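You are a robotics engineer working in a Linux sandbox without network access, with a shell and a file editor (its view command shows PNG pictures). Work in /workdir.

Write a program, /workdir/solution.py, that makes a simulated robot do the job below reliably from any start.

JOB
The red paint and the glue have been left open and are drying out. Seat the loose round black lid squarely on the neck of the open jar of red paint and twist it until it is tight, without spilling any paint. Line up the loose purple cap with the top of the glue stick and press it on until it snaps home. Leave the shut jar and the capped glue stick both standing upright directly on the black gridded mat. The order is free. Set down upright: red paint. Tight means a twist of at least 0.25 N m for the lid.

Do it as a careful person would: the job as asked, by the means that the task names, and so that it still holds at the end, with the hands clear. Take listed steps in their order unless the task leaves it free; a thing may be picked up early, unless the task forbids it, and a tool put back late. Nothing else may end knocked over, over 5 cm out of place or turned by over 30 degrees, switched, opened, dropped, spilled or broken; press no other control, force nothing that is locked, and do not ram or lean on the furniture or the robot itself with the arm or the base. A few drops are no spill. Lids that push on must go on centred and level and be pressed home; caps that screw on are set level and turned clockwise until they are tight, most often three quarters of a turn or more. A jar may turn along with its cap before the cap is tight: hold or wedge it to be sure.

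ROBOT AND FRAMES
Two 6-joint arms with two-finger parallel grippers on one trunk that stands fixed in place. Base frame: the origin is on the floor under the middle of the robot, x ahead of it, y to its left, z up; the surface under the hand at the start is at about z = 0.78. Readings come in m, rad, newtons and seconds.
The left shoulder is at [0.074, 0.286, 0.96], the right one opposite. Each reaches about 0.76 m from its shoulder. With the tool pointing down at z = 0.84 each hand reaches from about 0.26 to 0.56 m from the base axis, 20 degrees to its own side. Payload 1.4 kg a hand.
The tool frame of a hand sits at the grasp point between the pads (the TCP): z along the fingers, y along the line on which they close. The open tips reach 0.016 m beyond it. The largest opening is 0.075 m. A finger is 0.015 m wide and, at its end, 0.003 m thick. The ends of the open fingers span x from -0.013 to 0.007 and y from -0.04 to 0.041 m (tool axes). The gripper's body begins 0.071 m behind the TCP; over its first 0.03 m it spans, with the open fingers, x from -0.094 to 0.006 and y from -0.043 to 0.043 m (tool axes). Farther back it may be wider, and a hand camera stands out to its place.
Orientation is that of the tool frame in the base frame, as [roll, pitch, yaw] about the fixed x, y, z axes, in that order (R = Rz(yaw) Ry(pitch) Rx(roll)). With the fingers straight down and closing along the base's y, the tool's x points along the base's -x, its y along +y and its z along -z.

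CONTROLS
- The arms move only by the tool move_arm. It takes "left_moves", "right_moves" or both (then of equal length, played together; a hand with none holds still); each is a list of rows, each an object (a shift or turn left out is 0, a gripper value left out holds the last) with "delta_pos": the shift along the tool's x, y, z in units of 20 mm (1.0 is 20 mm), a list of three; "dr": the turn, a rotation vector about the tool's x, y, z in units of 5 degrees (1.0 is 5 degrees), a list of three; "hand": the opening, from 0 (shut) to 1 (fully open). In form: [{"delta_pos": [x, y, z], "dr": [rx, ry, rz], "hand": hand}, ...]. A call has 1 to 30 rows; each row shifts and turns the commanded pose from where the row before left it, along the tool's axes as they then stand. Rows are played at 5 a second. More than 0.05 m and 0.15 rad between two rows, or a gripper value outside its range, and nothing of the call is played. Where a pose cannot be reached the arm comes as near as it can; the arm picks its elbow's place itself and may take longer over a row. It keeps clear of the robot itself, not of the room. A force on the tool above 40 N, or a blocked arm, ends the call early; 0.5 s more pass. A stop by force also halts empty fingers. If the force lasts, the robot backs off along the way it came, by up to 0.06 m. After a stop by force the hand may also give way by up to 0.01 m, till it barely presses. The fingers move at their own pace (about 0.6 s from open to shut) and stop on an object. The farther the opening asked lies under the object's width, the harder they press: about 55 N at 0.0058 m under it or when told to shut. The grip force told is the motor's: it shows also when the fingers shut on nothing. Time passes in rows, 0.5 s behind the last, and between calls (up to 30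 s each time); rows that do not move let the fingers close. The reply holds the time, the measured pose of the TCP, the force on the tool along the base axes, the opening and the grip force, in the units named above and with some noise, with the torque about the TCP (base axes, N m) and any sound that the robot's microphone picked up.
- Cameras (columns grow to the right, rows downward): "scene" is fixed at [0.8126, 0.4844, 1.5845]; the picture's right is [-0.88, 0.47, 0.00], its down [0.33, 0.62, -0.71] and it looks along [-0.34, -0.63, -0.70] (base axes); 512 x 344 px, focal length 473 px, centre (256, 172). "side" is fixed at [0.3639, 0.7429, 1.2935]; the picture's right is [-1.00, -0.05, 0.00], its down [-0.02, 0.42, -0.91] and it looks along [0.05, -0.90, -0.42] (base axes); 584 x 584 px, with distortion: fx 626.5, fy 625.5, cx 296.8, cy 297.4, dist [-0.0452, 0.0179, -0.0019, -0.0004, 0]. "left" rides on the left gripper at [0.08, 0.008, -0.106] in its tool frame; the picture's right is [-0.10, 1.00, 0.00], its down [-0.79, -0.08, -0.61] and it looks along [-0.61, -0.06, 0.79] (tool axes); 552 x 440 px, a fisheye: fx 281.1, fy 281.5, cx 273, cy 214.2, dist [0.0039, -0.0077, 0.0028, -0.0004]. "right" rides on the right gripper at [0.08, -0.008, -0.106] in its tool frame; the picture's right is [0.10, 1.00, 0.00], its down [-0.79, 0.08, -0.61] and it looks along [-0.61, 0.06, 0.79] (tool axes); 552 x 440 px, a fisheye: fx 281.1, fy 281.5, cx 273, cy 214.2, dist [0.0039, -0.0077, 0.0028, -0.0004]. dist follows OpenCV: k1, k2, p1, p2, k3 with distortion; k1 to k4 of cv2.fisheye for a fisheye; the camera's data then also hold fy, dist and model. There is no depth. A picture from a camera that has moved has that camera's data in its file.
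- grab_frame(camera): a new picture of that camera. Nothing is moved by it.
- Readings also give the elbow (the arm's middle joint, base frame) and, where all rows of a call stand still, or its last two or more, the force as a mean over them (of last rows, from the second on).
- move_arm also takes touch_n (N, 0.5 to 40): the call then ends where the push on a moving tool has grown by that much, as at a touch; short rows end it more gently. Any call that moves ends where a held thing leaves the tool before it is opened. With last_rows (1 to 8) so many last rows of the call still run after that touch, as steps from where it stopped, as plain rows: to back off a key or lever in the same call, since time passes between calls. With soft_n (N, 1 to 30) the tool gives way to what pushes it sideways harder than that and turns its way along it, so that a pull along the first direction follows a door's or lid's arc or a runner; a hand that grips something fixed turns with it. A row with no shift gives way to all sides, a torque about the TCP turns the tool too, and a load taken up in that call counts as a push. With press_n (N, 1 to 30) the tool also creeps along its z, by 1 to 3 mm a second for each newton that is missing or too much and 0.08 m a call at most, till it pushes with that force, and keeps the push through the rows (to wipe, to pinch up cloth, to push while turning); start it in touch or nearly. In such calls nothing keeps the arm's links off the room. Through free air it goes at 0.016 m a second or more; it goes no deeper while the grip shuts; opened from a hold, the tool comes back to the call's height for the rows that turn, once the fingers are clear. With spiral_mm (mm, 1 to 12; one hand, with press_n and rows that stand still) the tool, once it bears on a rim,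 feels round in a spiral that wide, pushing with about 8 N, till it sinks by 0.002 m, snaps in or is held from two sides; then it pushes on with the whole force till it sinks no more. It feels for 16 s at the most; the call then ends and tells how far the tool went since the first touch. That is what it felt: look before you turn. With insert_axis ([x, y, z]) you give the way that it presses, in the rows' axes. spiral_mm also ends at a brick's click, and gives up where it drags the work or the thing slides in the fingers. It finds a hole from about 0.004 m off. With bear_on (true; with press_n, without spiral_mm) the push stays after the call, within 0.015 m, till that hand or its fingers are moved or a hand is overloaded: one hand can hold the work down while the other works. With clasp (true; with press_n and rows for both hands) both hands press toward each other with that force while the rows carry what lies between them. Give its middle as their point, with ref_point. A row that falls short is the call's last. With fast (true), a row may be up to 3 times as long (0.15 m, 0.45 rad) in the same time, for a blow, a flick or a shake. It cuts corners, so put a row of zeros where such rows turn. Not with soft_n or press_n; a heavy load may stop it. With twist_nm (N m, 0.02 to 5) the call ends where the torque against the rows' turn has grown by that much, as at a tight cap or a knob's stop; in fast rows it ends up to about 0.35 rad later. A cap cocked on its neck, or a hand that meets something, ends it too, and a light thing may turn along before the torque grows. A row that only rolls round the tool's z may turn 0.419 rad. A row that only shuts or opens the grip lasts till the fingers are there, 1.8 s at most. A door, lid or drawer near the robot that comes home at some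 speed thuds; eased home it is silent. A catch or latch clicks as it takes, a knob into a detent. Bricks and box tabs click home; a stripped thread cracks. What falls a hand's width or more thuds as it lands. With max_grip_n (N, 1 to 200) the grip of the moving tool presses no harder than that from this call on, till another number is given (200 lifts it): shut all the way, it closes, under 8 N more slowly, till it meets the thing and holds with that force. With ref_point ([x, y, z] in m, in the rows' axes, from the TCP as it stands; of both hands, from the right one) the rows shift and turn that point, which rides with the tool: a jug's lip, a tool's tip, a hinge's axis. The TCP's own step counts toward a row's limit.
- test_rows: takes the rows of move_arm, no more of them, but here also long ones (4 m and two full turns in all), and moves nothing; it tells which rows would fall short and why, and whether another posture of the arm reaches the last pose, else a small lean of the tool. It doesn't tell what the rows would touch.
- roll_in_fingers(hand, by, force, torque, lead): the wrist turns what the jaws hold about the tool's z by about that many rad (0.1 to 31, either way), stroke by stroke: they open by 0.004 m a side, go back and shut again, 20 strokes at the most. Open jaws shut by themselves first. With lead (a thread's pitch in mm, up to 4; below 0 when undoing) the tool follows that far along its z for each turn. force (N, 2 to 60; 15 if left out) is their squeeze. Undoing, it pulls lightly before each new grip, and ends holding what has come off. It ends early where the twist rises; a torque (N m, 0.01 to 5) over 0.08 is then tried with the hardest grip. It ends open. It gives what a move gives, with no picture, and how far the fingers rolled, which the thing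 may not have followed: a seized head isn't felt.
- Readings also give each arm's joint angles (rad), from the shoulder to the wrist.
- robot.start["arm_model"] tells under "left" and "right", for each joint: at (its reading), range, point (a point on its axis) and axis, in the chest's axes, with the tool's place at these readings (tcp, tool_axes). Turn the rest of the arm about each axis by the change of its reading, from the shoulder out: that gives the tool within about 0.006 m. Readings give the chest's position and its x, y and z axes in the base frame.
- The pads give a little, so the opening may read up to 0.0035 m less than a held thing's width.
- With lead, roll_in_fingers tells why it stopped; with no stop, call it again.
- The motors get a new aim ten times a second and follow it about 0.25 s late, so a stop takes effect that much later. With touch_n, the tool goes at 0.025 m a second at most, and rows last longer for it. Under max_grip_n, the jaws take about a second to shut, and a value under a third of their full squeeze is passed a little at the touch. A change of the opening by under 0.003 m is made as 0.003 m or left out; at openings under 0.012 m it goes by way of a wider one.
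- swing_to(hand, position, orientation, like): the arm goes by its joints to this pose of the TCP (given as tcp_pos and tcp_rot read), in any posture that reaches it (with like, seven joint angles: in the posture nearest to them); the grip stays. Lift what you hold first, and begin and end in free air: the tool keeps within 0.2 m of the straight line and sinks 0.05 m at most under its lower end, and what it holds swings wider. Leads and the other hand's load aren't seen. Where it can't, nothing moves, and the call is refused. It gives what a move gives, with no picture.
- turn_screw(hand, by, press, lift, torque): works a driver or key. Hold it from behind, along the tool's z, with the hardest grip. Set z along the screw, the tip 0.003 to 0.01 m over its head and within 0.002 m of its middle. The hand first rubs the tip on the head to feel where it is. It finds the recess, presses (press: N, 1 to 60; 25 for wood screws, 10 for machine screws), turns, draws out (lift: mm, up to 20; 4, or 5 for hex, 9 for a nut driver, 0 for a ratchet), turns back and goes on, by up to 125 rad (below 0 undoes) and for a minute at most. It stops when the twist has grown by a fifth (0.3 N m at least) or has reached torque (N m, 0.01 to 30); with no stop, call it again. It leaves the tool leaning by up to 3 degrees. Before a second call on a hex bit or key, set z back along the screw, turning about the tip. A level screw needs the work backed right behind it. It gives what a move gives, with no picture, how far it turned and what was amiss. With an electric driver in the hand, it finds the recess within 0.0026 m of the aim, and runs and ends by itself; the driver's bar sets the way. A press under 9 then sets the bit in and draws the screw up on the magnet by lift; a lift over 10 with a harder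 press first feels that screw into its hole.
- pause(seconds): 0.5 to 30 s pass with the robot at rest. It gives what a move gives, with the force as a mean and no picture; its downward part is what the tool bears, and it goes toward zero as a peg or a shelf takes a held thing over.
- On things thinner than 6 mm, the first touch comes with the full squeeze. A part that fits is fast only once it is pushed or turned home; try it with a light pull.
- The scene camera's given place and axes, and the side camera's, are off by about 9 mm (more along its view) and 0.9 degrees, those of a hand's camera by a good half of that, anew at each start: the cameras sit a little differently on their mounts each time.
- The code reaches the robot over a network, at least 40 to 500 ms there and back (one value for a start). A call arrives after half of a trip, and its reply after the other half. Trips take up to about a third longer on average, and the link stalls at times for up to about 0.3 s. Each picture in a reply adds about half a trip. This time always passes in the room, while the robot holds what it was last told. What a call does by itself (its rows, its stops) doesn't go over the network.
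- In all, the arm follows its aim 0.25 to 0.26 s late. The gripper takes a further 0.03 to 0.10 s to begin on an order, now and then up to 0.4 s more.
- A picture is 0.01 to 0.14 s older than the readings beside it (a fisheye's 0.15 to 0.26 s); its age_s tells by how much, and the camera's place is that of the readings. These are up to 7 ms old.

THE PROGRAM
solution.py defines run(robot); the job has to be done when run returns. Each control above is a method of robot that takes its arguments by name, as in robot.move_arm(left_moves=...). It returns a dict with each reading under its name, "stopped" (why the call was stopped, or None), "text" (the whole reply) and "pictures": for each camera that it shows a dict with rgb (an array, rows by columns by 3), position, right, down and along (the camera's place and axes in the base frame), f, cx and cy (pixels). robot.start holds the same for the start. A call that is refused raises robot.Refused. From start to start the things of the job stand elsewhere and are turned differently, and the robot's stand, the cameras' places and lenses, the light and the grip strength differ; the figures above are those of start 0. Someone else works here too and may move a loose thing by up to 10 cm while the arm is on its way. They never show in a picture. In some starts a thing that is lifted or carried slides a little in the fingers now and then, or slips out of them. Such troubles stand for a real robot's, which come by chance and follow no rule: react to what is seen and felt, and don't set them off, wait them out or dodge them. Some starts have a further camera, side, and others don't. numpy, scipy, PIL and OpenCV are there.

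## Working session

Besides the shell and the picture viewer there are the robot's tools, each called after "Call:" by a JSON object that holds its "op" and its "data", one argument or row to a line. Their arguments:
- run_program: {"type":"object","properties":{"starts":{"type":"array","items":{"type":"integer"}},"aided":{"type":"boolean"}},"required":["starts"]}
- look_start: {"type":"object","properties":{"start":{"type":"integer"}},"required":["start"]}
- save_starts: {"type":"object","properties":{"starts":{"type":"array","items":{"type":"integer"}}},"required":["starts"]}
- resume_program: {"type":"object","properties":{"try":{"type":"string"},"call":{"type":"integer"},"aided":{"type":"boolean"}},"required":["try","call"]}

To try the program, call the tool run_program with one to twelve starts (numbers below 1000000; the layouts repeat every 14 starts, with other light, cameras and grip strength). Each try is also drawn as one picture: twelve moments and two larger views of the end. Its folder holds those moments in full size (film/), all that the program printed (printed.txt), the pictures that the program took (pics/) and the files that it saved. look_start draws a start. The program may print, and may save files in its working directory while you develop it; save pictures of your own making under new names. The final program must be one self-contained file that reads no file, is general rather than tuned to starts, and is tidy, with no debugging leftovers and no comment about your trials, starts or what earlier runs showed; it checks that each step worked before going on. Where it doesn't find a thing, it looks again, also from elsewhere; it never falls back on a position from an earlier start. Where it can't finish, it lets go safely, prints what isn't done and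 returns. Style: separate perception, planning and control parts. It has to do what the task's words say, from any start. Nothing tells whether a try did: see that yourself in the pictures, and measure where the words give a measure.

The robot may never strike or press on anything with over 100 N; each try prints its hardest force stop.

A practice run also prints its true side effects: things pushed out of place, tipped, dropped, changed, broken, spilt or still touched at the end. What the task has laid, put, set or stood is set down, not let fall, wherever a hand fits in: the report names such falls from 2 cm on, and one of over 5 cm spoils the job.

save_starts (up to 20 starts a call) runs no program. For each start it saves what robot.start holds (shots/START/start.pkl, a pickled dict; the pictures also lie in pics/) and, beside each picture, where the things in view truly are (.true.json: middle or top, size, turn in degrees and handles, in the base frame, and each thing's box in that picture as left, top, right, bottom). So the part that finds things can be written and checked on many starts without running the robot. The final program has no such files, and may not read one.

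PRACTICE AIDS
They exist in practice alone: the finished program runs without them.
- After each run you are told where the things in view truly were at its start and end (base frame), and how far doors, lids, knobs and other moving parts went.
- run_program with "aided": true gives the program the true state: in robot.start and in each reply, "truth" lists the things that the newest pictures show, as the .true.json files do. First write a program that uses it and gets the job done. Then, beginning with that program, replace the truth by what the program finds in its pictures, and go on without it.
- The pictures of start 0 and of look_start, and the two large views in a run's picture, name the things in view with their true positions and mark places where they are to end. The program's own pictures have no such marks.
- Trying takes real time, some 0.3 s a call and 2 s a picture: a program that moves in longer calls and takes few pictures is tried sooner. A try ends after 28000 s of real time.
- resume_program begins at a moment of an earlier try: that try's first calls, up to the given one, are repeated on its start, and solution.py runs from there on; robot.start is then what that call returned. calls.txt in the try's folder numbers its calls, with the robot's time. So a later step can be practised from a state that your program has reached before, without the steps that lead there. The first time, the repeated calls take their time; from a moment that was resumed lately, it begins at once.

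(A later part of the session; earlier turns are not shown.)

```bash
cd /workdir && cat src/p1.py
```

```text
# ---------------------------------------------------------------- geometry
import collections
import contextlib
import functools

import cv2
import numpy as np
from scipy.spatial import cKDTree
from scipy.spatial.distance import cdist
from scipy.spatial.transform import Rotation

UP = np.array([0.0, 0.0, 1.0])
TABLE_Z = 0.78
MAT_Z = TABLE_Z + 0.006
MAT_HALF = np.array([0.178, 0.254])
GRID_PITCH = 0.0254
GRID_CELLS = (12, 18)
TIP = np.array([0.0065, 0.0014, 0.013])   # fingertip's corner nearest the camera; y from the pad outward


def rot(v):
    return cv2.Rodrigues(np.asarray(v, float))[0]


def rotvec(R):
    return Rotation.from_matrix(R).as_rotvec()


def pose(R, p):
    T = np.eye(4)
    T[:3, :3], T[:3, 3] = R, p
    return T


def inv(T):
    return pose(T[:3, :3].T, -T[:3, :3].T @ T[:3, 3])


def apply(T, points):
    return np.asarray(points) @ T[:3, :3].T + T[:3, 3]


def nudged(T, x):
    """T shifted by x[:3] and turned about its own origin by x[3:], both along the outer axes."""
    return pose(rot(x[3:]) @ T[:3, :3], T[:3, 3] + x[:3])


def raised(T, height):
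    return pose(T[:3, :3], T[:3, 3] + UP * height)


def difference(A, B):
    """The nudge that takes pose B to pose A."""
    return np.r_[A[:3, 3] - B[:3, 3], rotvec(A[:3, :3] @ B[:3, :3].T)]


def cross(a, b):
    return np.array([a[1] * b[2] - a[2] * b[1], a[2] * b[0] - a[0] * b[2], a[0] * b[1] - a[1] * b[0]])


def unit(v):
    return v / (np.linalg.norm(v, axis=-1, keepdims=True) + 1e-12)


def orthonormal(R):
    U, _, V = np.linalg.svd(R)
    return U @ V


def between(a, b):
    """The least distance between two sets of balls (x, y, z, radius)."""
    return (cdist(a[:, :3], b[:, :3]) - a[:, 3:] - b[:, 3]).min()


def sight_line(eye, point, count):
    """Balls of no size from the eye to the point."""
    return np.c_[np.linspace(eye, point, count), np.zeros(count)]


def sigmoid(x):
    return 0.5 + 0.5 * np.tanh(0.5 * x)


def sample(image, uv, smooth=False):
    """Image values at sub-pixel places uv[..., 2]."""
    flat = uv.reshape(-1, 2).astype(np.float32)
    count = len(flat)
    flat = np.concatenate([flat, np.zeros((-count % 256 + 256, 2), np.float32)]).reshape(-1, 256, 2)
    out = cv2.remap(image, flat, None, cv2.INTER_CUBIC if smooth else cv2.INTER_LINEAR,
                    borderMode=cv2.BORDER_REPLICATE)
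    return out.reshape((-1,) + image.shape[2:])[:count].reshape(uv.shape[:-1] + image.shape[2:])


def jacobian(function, size, step=1e-5):
    base = function(np.zeros(size))
    return base, np.stack([(function(d) - base) / step for d in np.eye(size) * step], -1)


# ---------------------------------------------------------------- perception

RED, PURPLE, WHITE, BLACK, OTHER = range(5)


def blank(mask, uv, margin):
    """Zero the convex hull of these pixels in the mask."""
    hull = cv2.convexHull(np.round(np.clip(uv, -2000, 2000)).astype(np.int32))
    cv2.fillConvexPoly(mask, hull, 0)
    cv2.polylines(mask, [hull], True, 0, 2 * margin)


class Picture:
    """One picture with its lens and its pose T (camera to base)."""

    def __init__(self, data):
        self.rgb = data["rgb"].astype(np.float32)
        self.gray = cv2.cvtColor(self.rgb, cv2.COLOR_RGB2GRAY)
        self.focal = np.array([data["f"], data.get("fy", data["f"])])
        self.centre = np.array([data["cx"], data["cy"]])
        self.fisheye = data.get("model") == "fisheye"
        self.dist = np.array(data.get("dist", np.zeros(5)), float)
        self.T = pose(orthonormal(np.array([data["right"], data["down"], data["along"]]).T), data["position"])
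        self.clear = np.zeros(self.gray.shape, np.float32)
        self.clear[3:-3, 3:-3] = 1
        if self.fisheye:
            v, u = np.indices(self.gray.shape)
            self.clear[np.hypot(u - self.centre[0], v - self.centre[1]) > 0.53 * self.gray.shape[1]] = 0
        self.locked, self.doubt = False, None     # whether the grid fixed T, and T's covariance
        self._colours = None

    def pixels(self, local):
        x, y, z = local[..., 0], local[..., 1], local[..., 2]
        k = self.dist
        if self.fisheye:
            r = np.hypot(x, y) + 1e-12
            t = np.arctan2(r, z)
            s = t * t
            gain = t * (1 + s * (k[0] + s * (k[1] + s * (k[2] + s * k[3])))) / r
            return np.stack([x * gain, y * gain], -1) * self.focal + self.centre
        z = np.maximum(z, 1e-3)
        x, y = np.clip(x / z, -1.2, 1.2), np.clip(y / z, -1.2, 1.2)
        s = x * x + y * y
        gain = 1 + s * (k[0] + s * (k[1] + s * k[4]))
        return np.stack([x * gain + 2 * k[2] * x * y + k[3] * (s + 2 * x * x),
                         y * gain + k[2] * (s + 2 * y * y) + 2 * k[3] * x * y], -1) * self.focal + self.centre

    def project(self, points, T=None):
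        T = self.T if T is None else T
        return self.pixels((np.asarray(points) - T[:3, 3]) @ T[:3, :3])

    def rays(self, uv):
        """Unit rays in the camera's axes."""
        m = (np.asarray(uv, float) - self.centre) / self.focal
        k = self.dist
        if self.fisheye:
            d = np.linalg.norm(m, axis=-1, keepdims=True) + 1e-12
            t = d
            for _ in range(4):
                s = t * t
                t = d / (1 + s * (k[0] + s * (k[1] + s * (k[2] + s * k[3]))))
            return np.concatenate([m * np.sin(t) / d, np.cos(t)], -1)
        ray = np.concatenate([m, np.ones(m.shape[:-1] + (1,))], -1)
        for _ in range(5):
            ray[..., :2] += m - (self.pixels(ray) - self.centre) / self.focal
        return unit(ray)

    def on_plane(self, uv, z):
        """Where pixels meet the level plane at z; far away for those that miss it."""
        d = self.rays(uv) @ self.T[:3, :3].T
        return self.T[:3, 3] + d * ((z - self.T[2, 3]) / np.minimum(d[..., 2], -1e-3))[..., None]

    def clear_of(self, things):
        """The mask of the pixels to be trusted, less those that these things [(shape, pose)] cover."""
        clear = self.clear.copy()
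        for shape, T in things:
            blank(clear, self.project(apply(T, shape.edges(np.array([1.0, 0, 1]), 0.01)[0])), 2)
        return clear

    @property
    def colours(self):
        """Per pixel, how much it looks red, purple, white and black, judged against the wood around."""
        if self._colours is None:
            uv = np.stack(np.meshgrid(np.arange(0, self.gray.shape[1], 3), np.arange(0, self.gray.shape[0], 3)), -1)
            p = self.on_plane(uv, TABLE_Z)
            rgb = self.rgb[::3, ::3]
            wood = ((np.abs(p[..., 0] - 0.45) < 0.2) & (np.abs(p[..., 1]) < 0.45) & (self.clear[::3, ::3] > 0)
                    & (rgb[..., 0] > 1.2 * rgb[..., 2]) & (rgb[..., 0] < 1.6 * rgb[..., 1]) & (rgb[..., 0] > 90))
            tone = np.median(rgb[wood], 0) if wood.sum() > 50 else np.array([200.0, 158.0, 120.0])
            balance = (np.array([0.78, 0.62, 0.47]) / tone).astype(np.float32)
            r, g, b = cv2.split(cv2.GaussianBlur(self.rgb, (0, 0), 0.6) * balance + np.float32(0.04))
            red = sigmoid((np.log(r / g) - 0.68) / 0.07) * sigmoid((np.log(r / b) - 0.6) / 0.1)
            purple = sigmoid((np.log(b / g) - 0.25) / 0.06) * sigmoid((np.log(r / g) + 0.05) / 0.05)
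            plain = (1 - red) * (1 - purple)
            white = plain * sigmoid((np.log(b / r) + 0.3) / 0.04) * sigmoid((g - 0.42) / 0.04)
            black = plain * sigmoid((0.42 - r) / 0.035)
            self._colours = cv2.merge([red, purple, white, black]).astype(np.float32)
        return self._colours


def hide_gripper(picture, mount, gap, margin):
    """Mask out the hand in its own camera's picture; mount is the camera's pose in the tool frame."""
    def hide(corners):
        c = np.array(corners, float)
        edges = c[:, None, None] + (c[None, :, None] - c[:, None, None]) * np.linspace(0, 1, 5)[:, None]
        blank(picture.clear, picture.project(edges.reshape(-1, 3), mount), margin)
    for side in (-1, 1):
        y = lambda out: side * (gap / 2 + out)
        hide([(0.0065, y(0), 0.013), (0.0065, y(0.002), 0.013), (-0.001, y(0), 0.013),
              (0.006, y(0.0085), -0.016), (-0.02, y(0), -0.016)])
        hide([(0.006, y(0.0085), -0.016), (-0.02, y(0), -0.016), (0.006, y(0), -0.016),
              (0.006, y(0.018), -0.04), (0.006, y(0), -0.045), (-0.045, y(0), -0.045)])
        hide([(0.006, y(0.018), -0.04), (0.006, y(0), -0.045), (-0.045, y(0), -0.045),
              (0.008, y(0.024), -0.075), (-0.094, y(0), -0.071), (-0.094, y(0.024), -0.075)])
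    hide([(x, y, z) for x in (-0.094, 0.006) for y in (-0.05, 0.05) for z in (-0.068, -0.1)])
    picture.clear[int(picture.project([0.0, 0.0, -0.08], mount)[1]):] = 0


def find_fingertip(gray, guess):
    """The pixel of a dark fingertip against a bright ground, or None."""
    x0, y0 = int(guess[0]) - 45, int(guess[1]) - 45
    zoom = cv2.resize(gray[y0:y0 + 100, x0:x0 + 90], None, fx=4, fy=4, interpolation=cv2.INTER_CUBIC)
    ground, finger = np.percentile(zoom[:160], 60), np.percentile(zoom[300:], 15)
    count, labels, stats, _ = cv2.connectedComponentsWithStats((zoom < (ground + finger) / 2).astype(np.uint8))
    if count < 2 or ground < finger + 50:
        return None
    blob = labels == 1 + np.argmax(stats[1:, cv2.CC_STAT_AREA])
    rows, cols = np.nonzero(blob)
    top = rows.min()
    if not 8 < top < 310 or any(blob[top + 4 * d].sum() > 4 * w for d, w in ((2, 9), (10, 20), (20, 32))):
        return None
    return (np.array([cols[rows <= top + 5].mean(), top - 0.5]) + 0.5) / 4 - 0.5 + (x0, y0)


def mount_from_fingertips(pictures, mount, gap):
    """The camera's pose in the tool frame that puts both fingertips where they show, or None.

    Over pictures from several places only the fingers stay dark, as they ride with the camera."""
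    picture, brightest = pictures[0], np.max([p.gray for p in pictures], 0)
    tips = np.array([[TIP[0], side * (gap / 2 + TIP[1]), TIP[2]] for side in (-1, 1)])
    seen = [find_fingertip(brightest, uv) for uv in picture.project(tips, mount)]
    if any(uv is None for uv in seen):
        return None
    weight = np.diag(1 / np.array([0.005] * 3 + [0.006] * 3) ** 2)
    x = np.zeros(6)
    for _ in range(4):
        e, J = jacobian(lambda d: (picture.project(tips, nudged(mount, x + d)) - seen).ravel() / 0.25, 6)
        x -= np.linalg.solve(J.T @ J + weight, J.T @ e + weight @ x)
    return nudged(mount, x) if x @ weight @ x < 36 else None


class Shape:
    """A round thing: the height at which it is gripped, and its outline from foot to top.

    Each corner of the outline has a radius and a height in mm, and the colour up to the next one."""

    def __init__(self, name, grip_mm, outline):
        self.name, self.grip_height, self.outline = name, grip_mm / 1000, outline
        self.r, self.z = np.array([o[:2] for o in outline], float).T / 1000
        self.colour = np.array([o[2] for o in outline[:-1]])
        self.height, self.radius = self.z.max(), self.r.max()
        self.plain = len(set(self.colour)) == 1
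        self.topple = np.arctan2(self.radius, self.height / 2)      # the lean from which it no longer rights itself

    def end_for_end(self, T):
        return T @ pose(np.diag([1.0, -1.0, -1.0]), UP * self.height)

    def distance(self, T, points):
        """How far these points are from the cylinder that holds the thing at pose T."""
        local = apply(inv(T), points)
        beside = np.linalg.norm(local[..., :2], axis=-1) - self.radius
        return np.hypot(np.maximum(beside, 0), np.maximum(np.abs(local[..., 2] - self.height / 2) - self.height / 2, 0))

    def cast(self, eye, rays):
        """Colour of, and distance to, the first surface on each ray (the thing's own frame); OTHER for a miss."""
        d = rays[:, None]
        r0, z0, dr, dz = self.r[:-1], self.z[:-1], np.diff(self.r), np.diff(self.z)
        flat = np.abs(dz) < 1e-7
        slope = dr / np.where(flat, 1, dz)
        radius0, growth = r0 + slope * (eye[2] - z0), slope * d[..., 2]
        a = d[..., 0] ** 2 + d[..., 1] ** 2 - growth ** 2 + 1e-14
        b = eye[0] * d[..., 0] + eye[1] * d[..., 1] - radius0 * growth
        disc = b * b - a * (eye[0] ** 2 + eye[1] ** 2 - radius0 ** 2)
        root = np.sqrt(np.maximum(disc, 0))
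        level = (z0 - eye[2]) / (d[..., 2] + 1e-14)
        best = np.full(level.shape, np.inf)
        for sign in (-1, 1):
            t = np.where(flat, level, (-b + sign * root) / a)
            p = eye + d * t[..., None]
            part = np.where(flat, (np.hypot(p[..., 0], p[..., 1]) - r0) / (dr + 1e-14), (p[..., 2] - z0) / (dz + 1e-14))
            best = np.minimum(best, np.where((flat | (disc > 0)) & (t > 0) & (part >= 0) & (part <= 1), t, np.inf))
        depth = best.min(1)
        return np.where(np.isfinite(depth), self.colour[best.argmin(1)], OTHER), depth

    def edges(self, eye, spacing):
        """Points and directions along the rims and the side contours seen from eye."""
        points, along = [], []
        for r, z in zip(self.r, self.z):
            if r > 0:
                a = np.linspace(0, 2 * np.pi, max(16, int(2 * np.pi * r / spacing)), endpoint=False)
                points.append(np.c_[r * np.cos(a), r * np.sin(a), np.full(len(a), z)])
                along.append(np.c_[-np.sin(a), np.cos(a), np.zeros(len(a))])
        for r, z, dr, dz in zip(self.r, self.z, np.diff(self.r), np.diff(self.z)):
            cosine = (r + dr / dz * (eye[2] - z)) / np.hypot(eye[0], eye[1]) if dz > 0 else 2
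            if abs(cosine) < 1:
                count = max(1, int(dz / spacing))
                f = (np.arange(count) + 0.5)[:, None] / count
                for a in np.arctan2(eye[1], eye[0]) + np.arccos(cosine) * np.array([-1, 1]):
                    step = np.array([dr * np.cos(a), dr * np.sin(a), dz])
                    points.append(np.array([r * np.cos(a), r * np.sin(a), z]) + f * step)
                    along.append(np.tile(unit(step), (count, 1)))
        return np.concatenate(points), np.concatenate(along)


def cast_scene(picture, things, uv):
    """Colour, distance and index of the nearest of things [(shape, pose)] at each pixel."""
    rays = picture.rays(uv) @ picture.T[:3, :3].T
    hits = [shape.cast(apply(inv(T), picture.T[:3, 3]), rays @ T[:3, :3]) for shape, T in things]
    colours, depths = np.array([h[0] for h in hits]), np.array([h[1] for h in hits])
    first = depths.argmin(0)
    return colours[first, np.arange(len(uv))], depths.min(0), first


def likeness(colours, expected):
    """How well sampled colours fit the expected ones; the jar's white label may stand in for its red."""
    like = np.take_along_axis(colours, np.broadcast_to(expected, colours.shape[:-1])[..., None], -1)[..., 0]
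    return like + 0.7 * colours[..., WHITE] * (expected == RED)


def match_edges(picture, shape, T, reach, others=()):
    """Find the thing's colour edges within reach pixels of where pose T puts them.

    Returns the edge points (own frame), the pixels found, the edges' normals, and how many were looked for."""
< truncated lines 332-365 >
...""
    points, across = [], []
    for f in (0.25, 0.5, 0.75):
        for i in range(-6, 7):
            points += [(i, j + f, 0) for j in range(-9, 9)]
            across += [(1, 0, 0)] * 18
        for j in range(-9, 10):
            points += [(i + f, j, 0) for i in range(-6, 6)]
            across += [(0, 1, 0)] * 12
    return np.array(points) * GRID_PITCH, np.array(across, float)


GRID_POINTS, GRID_ACROSS = grid_lines()


def ridges(picture):
    """How much each pixel looks like a thin bright line on a dark ground."""
    fine = cv2.GaussianBlur(picture.gray, (0, 0), 0.8)
    dark = cv2.erode(fine, np.ones((7, 7))) < 120
    return (fine - cv2.GaussianBlur(picture.gray, (0, 0), 2.5)) * dark * picture.clear


def match_grid(picture, ridge, T, mat, share):
    """Find the grid lines within a share of their pitch of where camera pose T and mat pose mat put them."""
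    points, across = apply(mat, GRID_POINTS), GRID_ACROSS @ mat[:3, :3].T
    uv = picture.project(points, T)
    tangent = unit(picture.project(points + 1e-3 * np.cross(UP, across), T) - uv)
    normal = np.c_[-tangent[:, 1], tangent[:, 0]]
    pitch = np.abs(((picture.project(points + 1e-3 * across, T) - uv) * normal).sum(1)) * GRID_PITCH * 1e3
    keep = (pitch > 5) & (sample(picture.clear, uv) > 0.99)
    points, uv, normal, reach = points[keep], uv[keep], normal[keep], np.maximum(pitch[keep] * share, 1.5)
    steps = np.linspace(-1, 1, 17)
    values = sample(ridge, uv[:, None] + normal[:, None] * (steps * reach[:, None])[..., None], True)
    peak = values.argmax(1)
    good = (peak > 0) & (peak < 16) & (values.max(1) > 3)
    a, b, c = (values[good, peak[good] + k] for k in (-1, 0, 1))
    offset = (steps[peak[good]] + (a - c) / np.minimum(a - 2 * b + c, -1e-6) / 16) * reach[good]
    return points[good], uv[good] + normal[good] * offset[:, None], normal[good], len(uv)


def grid_contrast(picture, ridge, T, mat):
    """For the weaker way of the grid, how much brighter its solid lines show than the dashed ones midway between them."""
    across = GRID_ACROSS * GRID_PITCH / 2
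    uv = picture.project(apply(mat, GRID_POINTS + across * np.array([0, -1, 1])[:, None, None]), T)
    seen = (sample(picture.clear, uv) > 0.99).all(0) & (np.linalg.norm(uv[1] - uv[2], axis=1) > 6)
    solid, before, after = np.clip(sample(ridge, uv), 0, None)
    return min((solid[way].sum() + 10) / ((before + after)[way].sum() / 2 + 30) for way in (GRID_ACROSS[:, :2].T > 0) & seen)


def square_to_grid(picture, mat):
    """The camera's orientation that makes the straight edges on and near the mat run along its sides."""
    smooth = cv2.GaussianBlur(picture.gray, (0, 0), 0.7)
    gx, gy = cv2.Scharr(smooth, -1, 1, 0) / 32, cv2.Scharr(smooth, -1, 0, 1) / 32
    xx, xy, yy = (cv2.GaussianBlur(m, (0, 0), 1.5) for m in (gx * gx, gx * gy, gy * gy))
    straight = np.hypot(xx - yy, 2 * xy) > 0.8 * (xx + yy)
    v, u = np.nonzero(straight & (gx * gx + gy * gy > 6) & (cv2.erode(picture.clear, np.ones((5, 5))) > 0))
    uv = np.c_[u, v].astype(float)
    near = (np.abs(apply(inv(mat), picture.on_plane(uv, MAT_Z))[:, :2]) < MAT_HALF + 0.04).all(1)
    angle = 0.5 * np.arctan2(2 * xy, xx - yy)[v, u][near]
    uv = uv[near]
    rays = picture.rays(uv) @ picture.T[:3, :3].T
    planes = unit(np.cross(rays, picture.rays(uv + 0.5 * np.c_[-np.sin(angle), np.cos(angle)]) @ picture.T[:3, :3].T))

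    def angles(turn):
        axes = rot(turn).T @ mat[:3, :2]
        return planes @ axes / np.sqrt(1.001 - (rays @ axes) ** 2)

    turn = np.zeros(3)
    for scale in (0.15, 0.1, 0.1, 0.07, 0.05, 0.05, 0.04, 0.04, 0.03, 0.03):
        e, J = jacobian(lambda d: angles(turn + d), 3)
        pick = np.arange(len(e)), np.abs(e).argmin(1)
        e, J = e[pick], J[pick]
        w = 1 / (1 + (e / scale) ** 2) ** 2
        turn -= np.linalg.solve((J.T * w) @ J + 0.3 * np.eye(3), (J.T * w) @ e + 0.3 * turn)
    return rot(turn) @ picture.T[:3, :3]


def slide_onto_grid(picture, ridge, T, mat, span):
    """The shift of camera pose T, up to span in height and half a cell sideways, that fits the solid lines best."""
    places = [np.arange(-half - 0.05, half + 0.05, 0.001) for half in MAT_HALF]
    plane = np.stack(np.meshgrid(*places, [0.0], indexing="ij"), -1)[:, :, 0]
    eye = apply(inv(mat), T[:3, 3])
    lines = np.clip(sample(ridge, picture.project(apply(mat, plane), T)), 0, 15)
    lines *= np.linalg.norm(plane - eye, axis=-1) < 3 * eye[2]
    rises, shifts = np.arange(-span, span, 0.001), np.arange(-GRID_PITCH / 2, GRID_PITCH / 2, 0.0005)
    scale = (eye[2] / (eye[2] + rises))[:, None, None]
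    scores = []
    for axis, run in enumerate([(1, 7), (7, 1)]):
        profile = cv2.erode(lines, np.ones(run)).sum(1 - axis)
        teeth = (np.arange(GRID_CELLS[axis] + 1) - GRID_CELLS[axis] / 2) * GRID_PITCH
        scores.append(np.interp(eye[axis] + (teeth - eye[axis] - shifts[:, None]) * scale, places[axis], profile).sum(-1))
    best = (scores[0].max(1) + scores[1].max(1)).argmax()
    shift = [shifts[scores[0][best].argmax()], shifts[scores[1][best].argmax()], rises[best]]
    return pose(T[:3, :3], T[:3, 3] + mat[:3, :3] @ shift)


def count_cells(picture, T, mat):
    """Camera pose T, moved by whole grid cells so that the mat's rim lies where the picture turns from mat to wood."""
    cells = np.arange(-2, 3) * GRID_PITCH
    for axis in (0, 1):
        rim = np.zeros((2, 2, 60, 3))
        rim[..., 1 - axis] = np.linspace(-0.9, 0.9, 60) * MAT_HALF[1 - axis]
        rim[..., axis] = np.outer(MAT_HALF[axis] + np.array([0.007, -0.007]), [-1, 1])[..., None]
        uv = picture.project(apply(mat, rim) - cells[:, None, None, None, None] * mat[:3, axis], T)
        wood, clear = sample(woodness(picture), uv), sample(picture.clear, uv)
        score = ((wood[:, 0] - wood[:, 1]) * clear[:, 0] * clear[:, 1]).sum((1, 2))
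        T = pose(T[:3, :3], T[:3, 3] + cells[(score - 40 * np.abs(cells)).argmax()] * mat[:3, axis])
    return T


def woodness(picture):
    """Per pixel, 1 for the bright, warm table and 0 for the dark, neutral mat."""
    return (np.clip((picture.rgb[..., 0] - picture.rgb[..., 2]) / 40, 0, 1) + np.clip((picture.gray - 70) / 80, 0, 1)) / 2


def find_mat(pictures):
    """The mat's rough pose from where its rim shows best, or None."""
    cell = 0.005
    xs, ys = np.arange(0.2, 1.15, cell), np.arange(-0.65, 0.65, cell)
    plane = np.stack(np.meshgrid(xs, ys, [MAT_Z], indexing="ij"), -1)[:, :, 0]
    wood = 0
    for picture in pictures:
        uv = picture.project(plane)
        wood = wood + (sample(woodness(picture), uv) - 0.5) * sample(picture.clear, uv) * (0.4 if picture.fisheye else 1)
    offsets = np.stack(np.meshgrid(*[np.arange(-68, 69) * cell] * 2, [0], indexing="ij"), -1)[:, :, 0]
    best = (0.25, None)
    for yaw in np.radians(np.arange(-20, 21)):
        beyond = (np.abs(offsets @ rot([0, 0, yaw]))[..., :2] - MAT_HALF).max(-1)
        template = np.clip(beyond / 0.008, -1, 1) * np.clip((0.03 - np.abs(beyond)) / 0.01, 0, 1)
        score = cv2.filter2D(wood, -1, template / np.abs(template).sum(), borderType=cv2.BORDER_CONSTANT)
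        i, j = np.unravel_index(score.argmax(), score.shape)
        if score[i, j] > best[0] / 2.5:
            best = (2.5 * score[i, j], pose(rot([0, 0, yaw]), plane[i, j]))
    return best[1]


def lock_onto_grid(picture, ridge, T, mat, prior):
    """Refine camera pose T on the grid. Returns the pose, its information matrix, the lines hit and their share."""
    x = np.zeros(6)
    for share in (0.3, 0.2, 0.15, 0.1, 0.1):
        points, found, normal, tried = match_grid(picture, ridge, nudged(T, x), mat, share)
        if len(points) < 30:
            return T, np.zeros((6, 6)), 0, 0.0
        for _ in range(3):
            e, J = jacobian(lambda d: ((picture.project(points, nudged(T, x + d)) - found) * normal).sum(1), 6)
            w = 1 / (1 + (e / (5 * share)) ** 2) ** 2
            H = (J.T * w) @ J
            x -= np.linalg.solve(H + prior, (J.T * w) @ e + prior @ x)
    hits = int((np.abs(e) < 0.5).sum())
    return nudged(T, x), H, hits, hits / tried


def pose_from_grid(picture, mat, doubt):
    """The camera's pose by the grid, with its information matrix, or None; doubt is the covariance of picture.T."""
    ridge, prior = ridges(picture), np.linalg.inv(doubt)
    spread = np.sqrt(np.trace(doubt[:3, :3]) + 0.04 * np.trace(doubt[3:, 3:]))
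    best = (0.0, None)
    for afresh in (False, True):
        T = picture.T
        if afresh:
            T = pose(square_to_grid(picture, mat), T[:3, 3])
            T = slide_onto_grid(picture, ridge, T, mat, np.clip(2 * spread, 0.008, 0.03))
            T = count_cells(picture, lock_onto_grid(picture, ridge, T, mat, np.diag([1e4] * 3 + [1e3] * 3))[0], mat)
        elif spread > 0.02:
            continue
        T, H, hits, share = lock_onto_grid(picture, ridge, T, mat, prior / 9)
        contrast, jump = grid_contrast(picture, ridge, T, mat), difference(T, picture.T)
        plausible = jump @ np.linalg.solve(4 * doubt + np.linalg.inv(H + prior / 100), jump) < 25
        if plausible and hits > (250 if spread > 0.02 else 60) and contrast > 1.4 and hits * contrast > best[0]:
            best = (hits * contrast, (T, H))
            if share > 0.6 and contrast > 2:
                break
    return best[1]


CAP_HOME, LID_START, LID_HOME = 0.062, 0.052, 0.049     # heights of their lower rims over the stick's and the jar's foot
JAR = Shape("jar", 22, [(0, 0, RED), (24.15, 0, RED), (26.15, 3.2, RED), (26.15, 30, RED), (23, 38.7, RED),
                        (19.82, 44.1, BLACK), (22.44, 44.1, BLACK), (22.44, 46.3, BLACK), (19.82, 46.3, RED),
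                        (19.82, 58.07, RED), (17.8, 58.07, RED), (17.8, 30, RED), (0, 30, RED)])
STICK = Shape("glue stick", 45, [(0, 0, PURPLE), (11.6, 0, PURPLE), (11.6, 15, WHITE), (11.6, 55.9, PURPLE),
                                 (11.6, 61.1, PURPLE), (9.71, 61.1, PURPLE), (9.71, 71.5, PURPLE), (8.59, 71.5, WHITE),
                                 (8.59, 78.7, WHITE), (0, 78.7, WHITE)])
CAP = Shape("cap", 17, [(0, 0, PURPLE), (11.36, 0, PURPLE), (11.36, 25.4, PURPLE), (0, 25.4, PURPLE)])
LID = Shape("lid", 11, [(0, 0, BLACK), (22.67, 0, BLACK), (22.67, 11.56, BLACK), (21.87, 12.36, BLACK), (0, 12.36, BLACK)])
CAPPED_STICK = Shape("capped stick", 48, STICK.outline[:4] + [(11.36, 87.4, PURPLE), (0, 87.4, PURPLE)])
PURPLE_MIDDLE = {CAP: 0.0127, STICK: 0.0637, CAPPED_STICK: 0.0716}     # of the part that shows best when they lie


def lidded_jar(height):
    """The jar with its lid's rim at this height."""
    lid = [(r, z + 1000 * height, colour) for r, z, colour in LID.outline[1:]]
    return Shape("shut jar", 57.5, JAR.outline[:9] + [(19.82, 1000 * height, BLACK)] + lid)


def level_axes(aside):
    """Axes ahead, aside and up, as rows."""
    aside = unit(aside * np.array([1, 1, 0]))
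    return np.array([cross(aside, UP), aside, UP])


def fit_pose(picture, shape, T, spread, reaches, others=(), aside=(0, 1, 0)):
    """Refine a thing's pose T on its edges, within the spread for its shift ahead, aside and up, its roll and its pitch.

    Returns the pose, the number of edge points that lie on the outline and their share of those looked for."""
    axes = np.kron(np.eye(2), level_axes(aside))
    prior = axes.T @ np.diag(1 / np.r_[spread, 0.2] ** 2) @ axes
    x = np.zeros(6)
    for reach in reaches:
        points, found, normal, tried = match_edges(picture, shape, nudged(T, x), reach, others)
        if len(points) < 8:
            return T, 0, 0.0
        for _ in range(3):
            e, J = jacobian(lambda d: ((picture.project(apply(nudged(T, x + d), points)) - found) * normal).sum(1), 6)
            w = 1 / (1 + (e / (0.35 * reach)) ** 2) ** 2
            x -= np.linalg.solve((J.T * w) @ J + prior, (J.T * w) @ e + prior @ x)
    hits = int((np.abs(e) < 0.7).sum())
    return nudged(T, x), hits, hits / tried


def probes(shape):
    """Points on and just beside a standing thing, with x toward the viewer, and the colours expected on it."""
    heights = np.linspace(0.1, 0.9, 3 + int(shape.height / 0.012)) * shape.height
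    on, expected = [], []
    for z in heights:
        colour, depth = shape.cast(np.array([1.0, 0, z]), np.array([[-1.0, 0, 0]]))
        on += [((1 - depth[0]) * np.cos(a), (1 - depth[0]) * np.sin(a), z) for a in (-0.7, 0, 0.7)]
        expected += [colour[0]] * 3
    ring = np.array([(np.cos(a), np.sin(a), 0) for a in np.arange(8) * np.pi / 4])
    on += list(ring * 0.6 * shape.r[shape.z == shape.height].max() + UP * shape.height)
    expected += [shape.colour[-1]] * 8
    beside = ring * (shape.radius + 0.006)
    beside = np.r_[beside[[-2, -1, 0, 1, 2]], beside[2:7] + UP * shape.height, beside[[2, 6]] + UP * shape.height / 2]
    return np.array(on), np.array(expected), beside


def score_places(picture, mask, shape, places):
    """For each place on the table, how much the picture looks as if the thing stood there."""
    on, expected, beside = probes(shape)
    toward = unit((picture.T[:3, 3] - places) * [1, 1, 0])
    axes = np.stack([toward, np.cross(UP, toward), np.broadcast_to(UP, toward.shape)], 1)
    uv = picture.project(places[:, None] + np.r_[on, beside] @ axes)
    colours, clear = sample(picture.colours, uv), sample(mask, uv)
    like, seen = likeness(colours[:, :len(on)], expected), clear[:, :len(on)]
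    own = (colours[:, :len(on), shape.colour[0]] * seen).sum(1) / (expected == shape.colour[0]).sum()
    spill = (colours[:, len(on):, shape.colour[0]] * clear[:, len(on):] + 0.3 * (1 - clear[:, len(on):])).mean(1)
    return ((like * seen).sum(1) / (0.5 * seen.sum(1) + 0.5 * len(on)) - spill) * np.minimum(1, own / 0.4)


def agreement(picture, shape, T, others=()):
    """How well the colours within the thing's outline fit (0 to 1), and the share of it that is in plain view."""
    box = picture.project(apply(T, [(x, y, z) for x in (-shape.radius, shape.radius)
                                    for y in (-shape.radius, shape.radius) for z in (0, shape.height)]))
    uv = np.stack(np.meshgrid(*np.linspace(box.min(0), box.max(0), 24).T), -1).reshape(-1, 2)
    whole = (cast_scene(picture, [(shape, T)], uv)[0] != OTHER).sum()
    expected, _, first = cast_scene(picture, [(shape, T)] + list(others), uv)
    mine = (expected != OTHER) & (first == 0) & (sample(picture.clear, uv) > 0.9)
    if not mine.any():
        return 0.0, 0.0
    return float(likeness(sample(picture.colours, uv[mine]), expected[mine]).mean()), mine.sum() / whole


def search(picture, shape, places, others=()):
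    """The best few of these places for a standing thing, leaving out what other known things cover."""
    score = score_places(picture, picture.clear_of(others), shape, places)
    found = []
    while len(found) < 3 and score.max() > 0.3:
        found.append(places[score.argmax()])
        score[np.linalg.norm(places - found[-1], axis=1) < 0.025] = 0
    return found
```

```bash
cd /workdir && sed -n 328,368p src/p1.py; cat src/p1b.py
```

```text
def match_edges(picture, shape, T, reach, others=()):
    """Find the thing's colour edges within reach pixels of where pose T puts them.

    Returns the edge points (own frame), the pixels found, the edges' normals, and how many were looked for."""
    eye = apply(inv(T), picture.T[:3, 3])
    points, along = shape.edges(eye, 2.5 * np.linalg.norm(eye) / picture.focal[0])
    uv = picture.project(apply(T, points))
    tangent = unit(picture.project(apply(T, points + 1e-4 * along)) - uv)
    normal = np.c_[-tangent[:, 1], tangent[:, 0]]
    scene = [(shape, T)] + list(others)
    near, far = ([cast_scene(picture, scene, uv + s * d * normal) for s in (-1, 1)] for d in (0.1, 1.8))
    distance = np.linalg.norm(points - eye, axis=1)
    keep = ((near[0][0] != near[1][0]) & (near[0][0] == far[0][0]) & (near[1][0] == far[1][0])
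            & (np.minimum(near[0][1], near[1][1]) > 0.96 * distance)
            & (sample(picture.clear, uv) > 0.99))
    points, uv, normal = points[keep], uv[keep], normal[keep]
    sides = [near[0][0][keep], near[1][0][keep]]
    steps = np.arange(-np.ceil(reach) - 2, np.ceil(reach) + 2.1, 0.5)
    line = uv[:, None] + normal[:, None] * steps[:, None]
    rgb, colours = sample(picture.rgb, line, True), sample(picture.colours, line)
    strength = np.linalg.norm(rgb[:, 5:-3] - rgb[:, 3:-5], axis=-1) + np.linalg.norm(rgb[:, 6:-2] - rgb[:, 2:-6], axis=-1) / 2
    index = np.arange(len(uv))
    score = np.minimum(strength, 60) + 0.1 * strength
    for mine, theirs, window in ((sides[0], sides[1], slice(0, -8)), (sides[1], sides[0], slice(8, None))):
        like = likeness(colours[:, window], np.where(mine == OTHER, theirs, mine)[:, None])
        score *= np.where((mine == OTHER)[:, None], np.maximum(1 - like, 0.4), like)
    score[:, 1:-1] *= (strength[:, 1:-1] >= strength[:, 2:]) & (strength[:, 1:-1] >= strength[:, :-2])
    score[:, [0, -1]] = 0
    best = np.clip((score / (1 + (steps[4:-4] / reach) ** 2)).argmax(1), 1, score.shape[1] - 2)
    a, b, c = (strength[index, best + k] for k in (-1, 0, 1))
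    offset = steps[4:-4][best] + 0.25 * (a - c) / np.minimum(a - 2 * b + c, -1e-6)
    found = uv + normal * offset[:, None]
    good = (score[index, best] > 8) & (sample(picture.clear, found) > 0.99)
    return points[good], found[good], normal[good], len(uv)


def grid_lines():
    """Points on the mat's grid lines between the crossings, and the direction across each line."""
    points, across = [], []
    for f in (0.25, 0.5, 0.75):
        for i in range(-6, 7):


Fit = collections.namedtuple("Fit", "pose support")


def confirm(picture, shape, guess, others, expected, level):
    """The fit of a resting thing if the picture shows it near the guess, else None.

    Where the thing is expected, less evidence will do than for a new find. Unless it rests level, it may lean any way."""
    rise = np.r_[UP, cross(guess[:3, 3] - picture.T[:3, 3], UP)]
    height, lean = (np.sqrt(rise @ picture.doubt @ rise + 0.0002 ** 2), 0.01) if level else (0.002, 0.1)
    T, hits, share = fit_pose(picture, shape, guess, (0.01, 0.01, height, lean, lean), (14, 9, 5, 3, 2, 1.5), others)
    colour, in_view = agreement(picture, shape, T, others)
    if expected:
        shown = hits >= 15 and in_view > 0.3 and share + 0.3 * colour + 0.005 * hits > 0.7
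    else:
        count, enough = (20, 0.62) if shape.plain else (30, 0.4)
        shown = hits >= count and share > enough and colour > 0.5 and in_view > 0.55
    return Fit(T, hits * (1 if level else 0.75)) if shown else None


def shows_hollow(picture, shape, T, others):
    """Whether the picture shows that the upper end of a lid or cap is its open one, which is far darker than its rim."""
    eye = apply(inv(T), picture.T[:3, 3]) - UP * shape.height
    if np.linalg.norm(eye) > 0.32 or unit(eye)[2] < 0.2 or agreement(picture, shape, T, others)[1] < 0.9:
        return False
    angles = np.arctan2(eye[1], eye[0]) + np.linspace(-0.7, 0.7, 9)
    near_rim = np.c_[np.cos(angles), np.sin(angles), 0 * angles] * shape.radius

    def brightness(out, up):
        points = near_rim * np.reshape(out, (-1, 1, 1)) + UP * shape.height * np.reshape(up, (-1, 1, 1))
        return sample(picture.gray, picture.project(apply(T, points)))

    inside, wall = np.median(brightness([-0.3, -0.45, -0.6], 1)), np.median(brightness(1, [0.4, 0.6, 0.8]))
    return inside < min(wall, 0.25 * np.median(brightness(np.linspace(0.75, 1, 6), 1).max(0)))


def gripped_at(picture, shape, T, aside, others):
    """The pose of a thing that still stands near T, squeezed between pads that close along aside."""
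    return fit_pose(picture, shape, T, (0.0015, 0.0005, 0.0004, 0.003, 0.003), (5, 3, 2, 1.5), others, aside)[0]


def slid_to(picture, shape, T, aside, others):
    """A held thing's new pose if the picture clearly shows that it has slid or tipped between the pads, else None."""
    stayed = fit_pose(picture, shape, T, (0.0004, 0.0004, 0.0004, 0.003, 0.005), (2, 1.5), others, aside)
    fits = [fit_pose(picture, shape, T, (0.003, 0.0003, 0.003, 0.002, pitch), (14, 9, 5, 3, 2, 1.5), others, aside)
            for pitch in (0.01, 0.12)]
    moved = fits[fits[1][1] > 1.2 * fits[0][1] + 5]
    return moved[0] if moved[1] > 1.6 * stayed[1] + 12 else None


class Ground:
    """A map of where the table and the mat look bare, by the vote of all pictures."""

    CELL = 0.005
    CORNER = np.array([0.1, -0.7])
    CLUTTER_HEIGHT = 0.045

    def __init__(self, mat):
        self.mat = mat
        xy = self.CORNER + np.stack(np.indices((190, 280)), -1) * self.CELL
        self.cells = np.dstack([xy, self.height(xy)])
        self.on_mat, self.on_table = self.inset(xy) > 0.008, self.inset(xy) < -0.012
        self.votes, self.bare_votes = np.zeros((2, 190, 280))
        self.free = np.zeros((190, 280), np.float32)

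    def inset(self, points):
        """How far inside the mat's rim these points lie."""
        return (MAT_HALF - np.abs((points[..., :2] - self.mat[:2, 3]) @ self.mat[:2, :2])).min(-1)

    def height(self, points):
        return np.where(self.inset(points) > 0, MAT_Z, TABLE_Z)

    def learn(self, picture, things):
        """Bare table shows as wood, bare mat as one dark tone between its lines; the job's things don't count as clutter."""
        uv, offset = picture.project(self.cells), picture.T[:3, 3] - self.cells
        steepness = offset[..., 2] / np.linalg.norm(offset, axis=-1)
        detail = np.minimum(steepness ** 2 / offset[..., 2], 4)
        seen = sample(picture.clear_of(things), uv) > 0.99
        table, mat = seen & self.on_table, seen & self.on_mat & (detail > 1.5) & (steepness > 0.45) & picture.locked
        bare = sample(np.float32((woodness(picture) > 0.45) & (picture.colours.sum(-1) < 0.4)), uv) > 0.9
        if mat.sum() > 100:
            rgb = sample(cv2.morphologyEx(cv2.GaussianBlur(picture.rgb, (0, 0), 0.6), cv2.MORPH_OPEN, np.ones((5, 5))), uv)[mat]
            tone = np.c_[rgb.mean(1), rgb[:, :2] - rgb[:, 2:]]
            tone -= np.median(tone, 0)
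            bare[mat] = (tone[:, 0] < 40) & (np.abs(tone[:, 1:]).max(1) < 10)
        weight = detail ** 2 * (table | (mat & (mat.sum() > 100)))
        self.votes += weight
        self.bare_votes += weight * bare
        clutter = (self.on_mat | self.on_table) & (self.bare_votes <= self.votes * np.where(self.on_mat, 0.6, 0.25))
        for shape, T in things:
            clutter &= shape.distance(T, self.cells) > 0.02
        specks = cv2.boxFilter(clutter.astype(np.uint8), -1, (3, 3), normalize=False) < 4
        self.free = cv2.distanceTransform(np.uint8(specks | ~clutter), cv2.DIST_L2, 5) * self.CELL

    def forget(self, point, radius):
        """Let the next pictures outvote the earlier ones round this point."""
        near = np.linalg.norm(self.cells[..., :2] - point[:2], axis=-1) < radius
        for votes in (self.bare_votes, self.votes):
            votes[near] *= 0.01

    def room(self, points):
        """The level distance from these points to the nearest clutter."""
        return sample(self.free, ((points[..., :2] - self.CORNER) / self.CELL)[..., ::-1])


class Thing:
    """A thing of the job and the pose it was last seen in."""

    def __init__(self, name, shape):
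        self.name, self.shape = name, shape
        self.pose, self.lost, self.held = None, True, False
        self.strayed = False        # once lost from sight, it may lean or lie until it has been taken again
        self.tumbled = False        # and from then on it is watched for being inverted
        self.inverted = self.closed = False
        self.seen_from, self.times_moved = np.inf, 0

    def seen_at(self, T, eye):
        """Take a new pose, unless it is a distant glimpse that only bears out a closer look."""
        distance = np.linalg.norm(T[:3, 3] - eye)
        middle = UP * self.shape.height / 2
        if not self.lost and self.shape.plain and T[:3, 2] @ self.pose[:3, 2] < -0.7:
            T = self.shape.end_for_end(T)
        if self.lost or distance < max(0.25, self.seen_from) or np.linalg.norm(apply(T - self.pose, middle)) > 0.025 * distance:
            self.pose, self.lost, self.seen_from = T, False, distance

    def point(self, height):
        return apply(self.pose, UP * height)

    @property
    def upright(self):
        return self.pose[2, 2] > 0.995

    @property
    def lying(self):
        return abs(self.pose[2, 2]) < 0.2

    @property
    def perched(self):
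        """Whether it sits loosely on its base."""
        return not self.held and self.pose[2, 3] > TABLE_Z + 0.04

    @property
    def grip_height(self):
        return self.shape.grip_height

    @property
    def width(self):
        return 2 * np.interp(self.grip_height, self.shape.z[1:-1], self.shape.r[1:-1])


class Scene:
    """What is known of the table: the mat, the things of the job and the clutter."""

    def __init__(self, mat):
        self.mat, self.ground = mat, Ground(mat)
        self.jar, self.stick = Thing("paint jar", JAR), Thing("glue stick", STICK)
        self.lid, self.cap = Thing("lid", LID), Thing("cap", CAP)
        self.things = [self.jar, self.stick, self.lid, self.cap]
        self.perches = {self.lid: (self.jar, LID_START), self.cap: (self.stick, 0.068)}
        cells = self.ground.cells.reshape(-1, 3)
        self.places = cells[(cells[:, 0] > 0.17) & (cells[:, 0] < 0.72) & (np.abs(cells[:, 1]) < 0.5)]

    def known(self, but=()):
        return [(t.shape, t.pose) for t in self.things if t.pose is not None and t not in but]

    def stack(self, thing):
        """The thing, and the base that it sits on if it does."""
        return [thing, self.perches[thing][0]] if thing in self.perches and thing.perched else [thing]

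    def standing(self, point):
        return pose(np.eye(3), [point[0], point[1], float(self.ground.height(point))])

    def resting(self, shape, T):
        """Pose T let down onto the ground: on the foot or on the side, whichever is nearer."""
        foot = self.standing(T[:3, 3])
        return foot if T[2, 2] > 0.5 else raised(foot, shape.radius) @ pose(rot(np.pi / 2 * unit(cross(UP, T[:3, 2]))), 0)

    def locate(self, picture, thing):
        """Renew the pose of a loose thing from this picture. Returns whether the picture shows it."""
        others, fits = [(t.shape, t.pose) for t in self.things if t is not thing and not t.lost], []
        if not thing.lost:
            level = thing.upright or thing.lying
            guess = self.resting(thing.shape, thing.pose) if level and not thing.perched else thing.pose
            fits.append(confirm(picture, thing.shape, guess, others, True, level))
            if not any(fits):
                colour, in_view = agreement(picture, thing.shape, thing.pose, others)
                if in_view < 0.6:
                    return False
                if colour < 0.35:
                    self.lose(thing)
        if not any(fits) or thing.strayed:
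            fits += [confirm(picture, thing.shape, guess, others, False, level) for guess, level in self.guesses(picture, thing, others)]
        if not any(fits):
            return False
        thing.seen_at(max(filter(None, fits), key=lambda fit: fit.support).pose, picture.T[:3, 3])
        if thing.tumbled and thing in self.perches:
            hollow = thing.upright and shows_hollow(picture, thing.shape, thing.pose, others)
            thing.inverted = hollow or thing.inverted and not thing.lying
        return True

    def guesses(self, picture, thing, others):
        """Poses in which this picture may show a thing that is not where it was, each with whether it rests level."""
        shape = thing.shape
        standing = [self.standing(place) for place in search(picture, shape, self.places, others)]
        found = [(T, True) for T in standing] + [(T, False) for T in standing[:1] if thing.strayed]
        base, height = self.perches.get(thing, (None, 0))
        if base is not None and not base.lost:
            perch = base.pose @ pose(np.eye(3), UP * height)
            found += [(perch, True)] if agreement(picture, shape, perch, others)[0] > 0.6 else []
        if thing.strayed and shape in PURPLE_MIDDLE:
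            lying = [pose(rot(UP * a) @ rot([0, np.pi / 2, 0]), place + UP * shape.radius) @ pose(np.eye(3), -UP * PURPLE_MIDDLE[shape])
                     for place in search(picture, CAP, self.places, others) for a in np.radians(np.arange(0, 360, 22.5))]
            found += [(T, True) for T in sorted(lying, key=lambda T: -agreement(picture, shape, T, others)[0])[:5]]
        return found

    def lose(self, thing):
        thing.lost, thing.strayed, thing.tumbled, thing.inverted = True, True, True, False
        self.ground.forget(thing.point(0), 0.13)

    def update(self, picture, other_arm):
        """Learn from a picture, given balls that cover the other arm. Returns the loose things that it shows."""
        def hidden(thing):
            return between(sight_line(picture.T[:3, 3], thing.point(thing.shape.height / 2), 60), other_arm) < 0.003

        shown = [t for t in self.things if not t.held and (t.lost or not hidden(t)) and self.locate(picture, t)]
        self.ground.learn(picture, self.known())
        return shown

    def join(self, base, top, shape):
        """From now on the two are one thing of this shape."""
        self.things.remove(top)
        base.shape, base.closed = shape, True

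    def top_shows(self, picture, top):
        """Whether the picture shows the top sitting on its base."""
        base, height = self.perches[top]
        seat = base.pose @ pose(np.eye(3), UP * height)
        return agreement(picture, top.shape, seat, self.known([base, top]))[0] > 0.4
```

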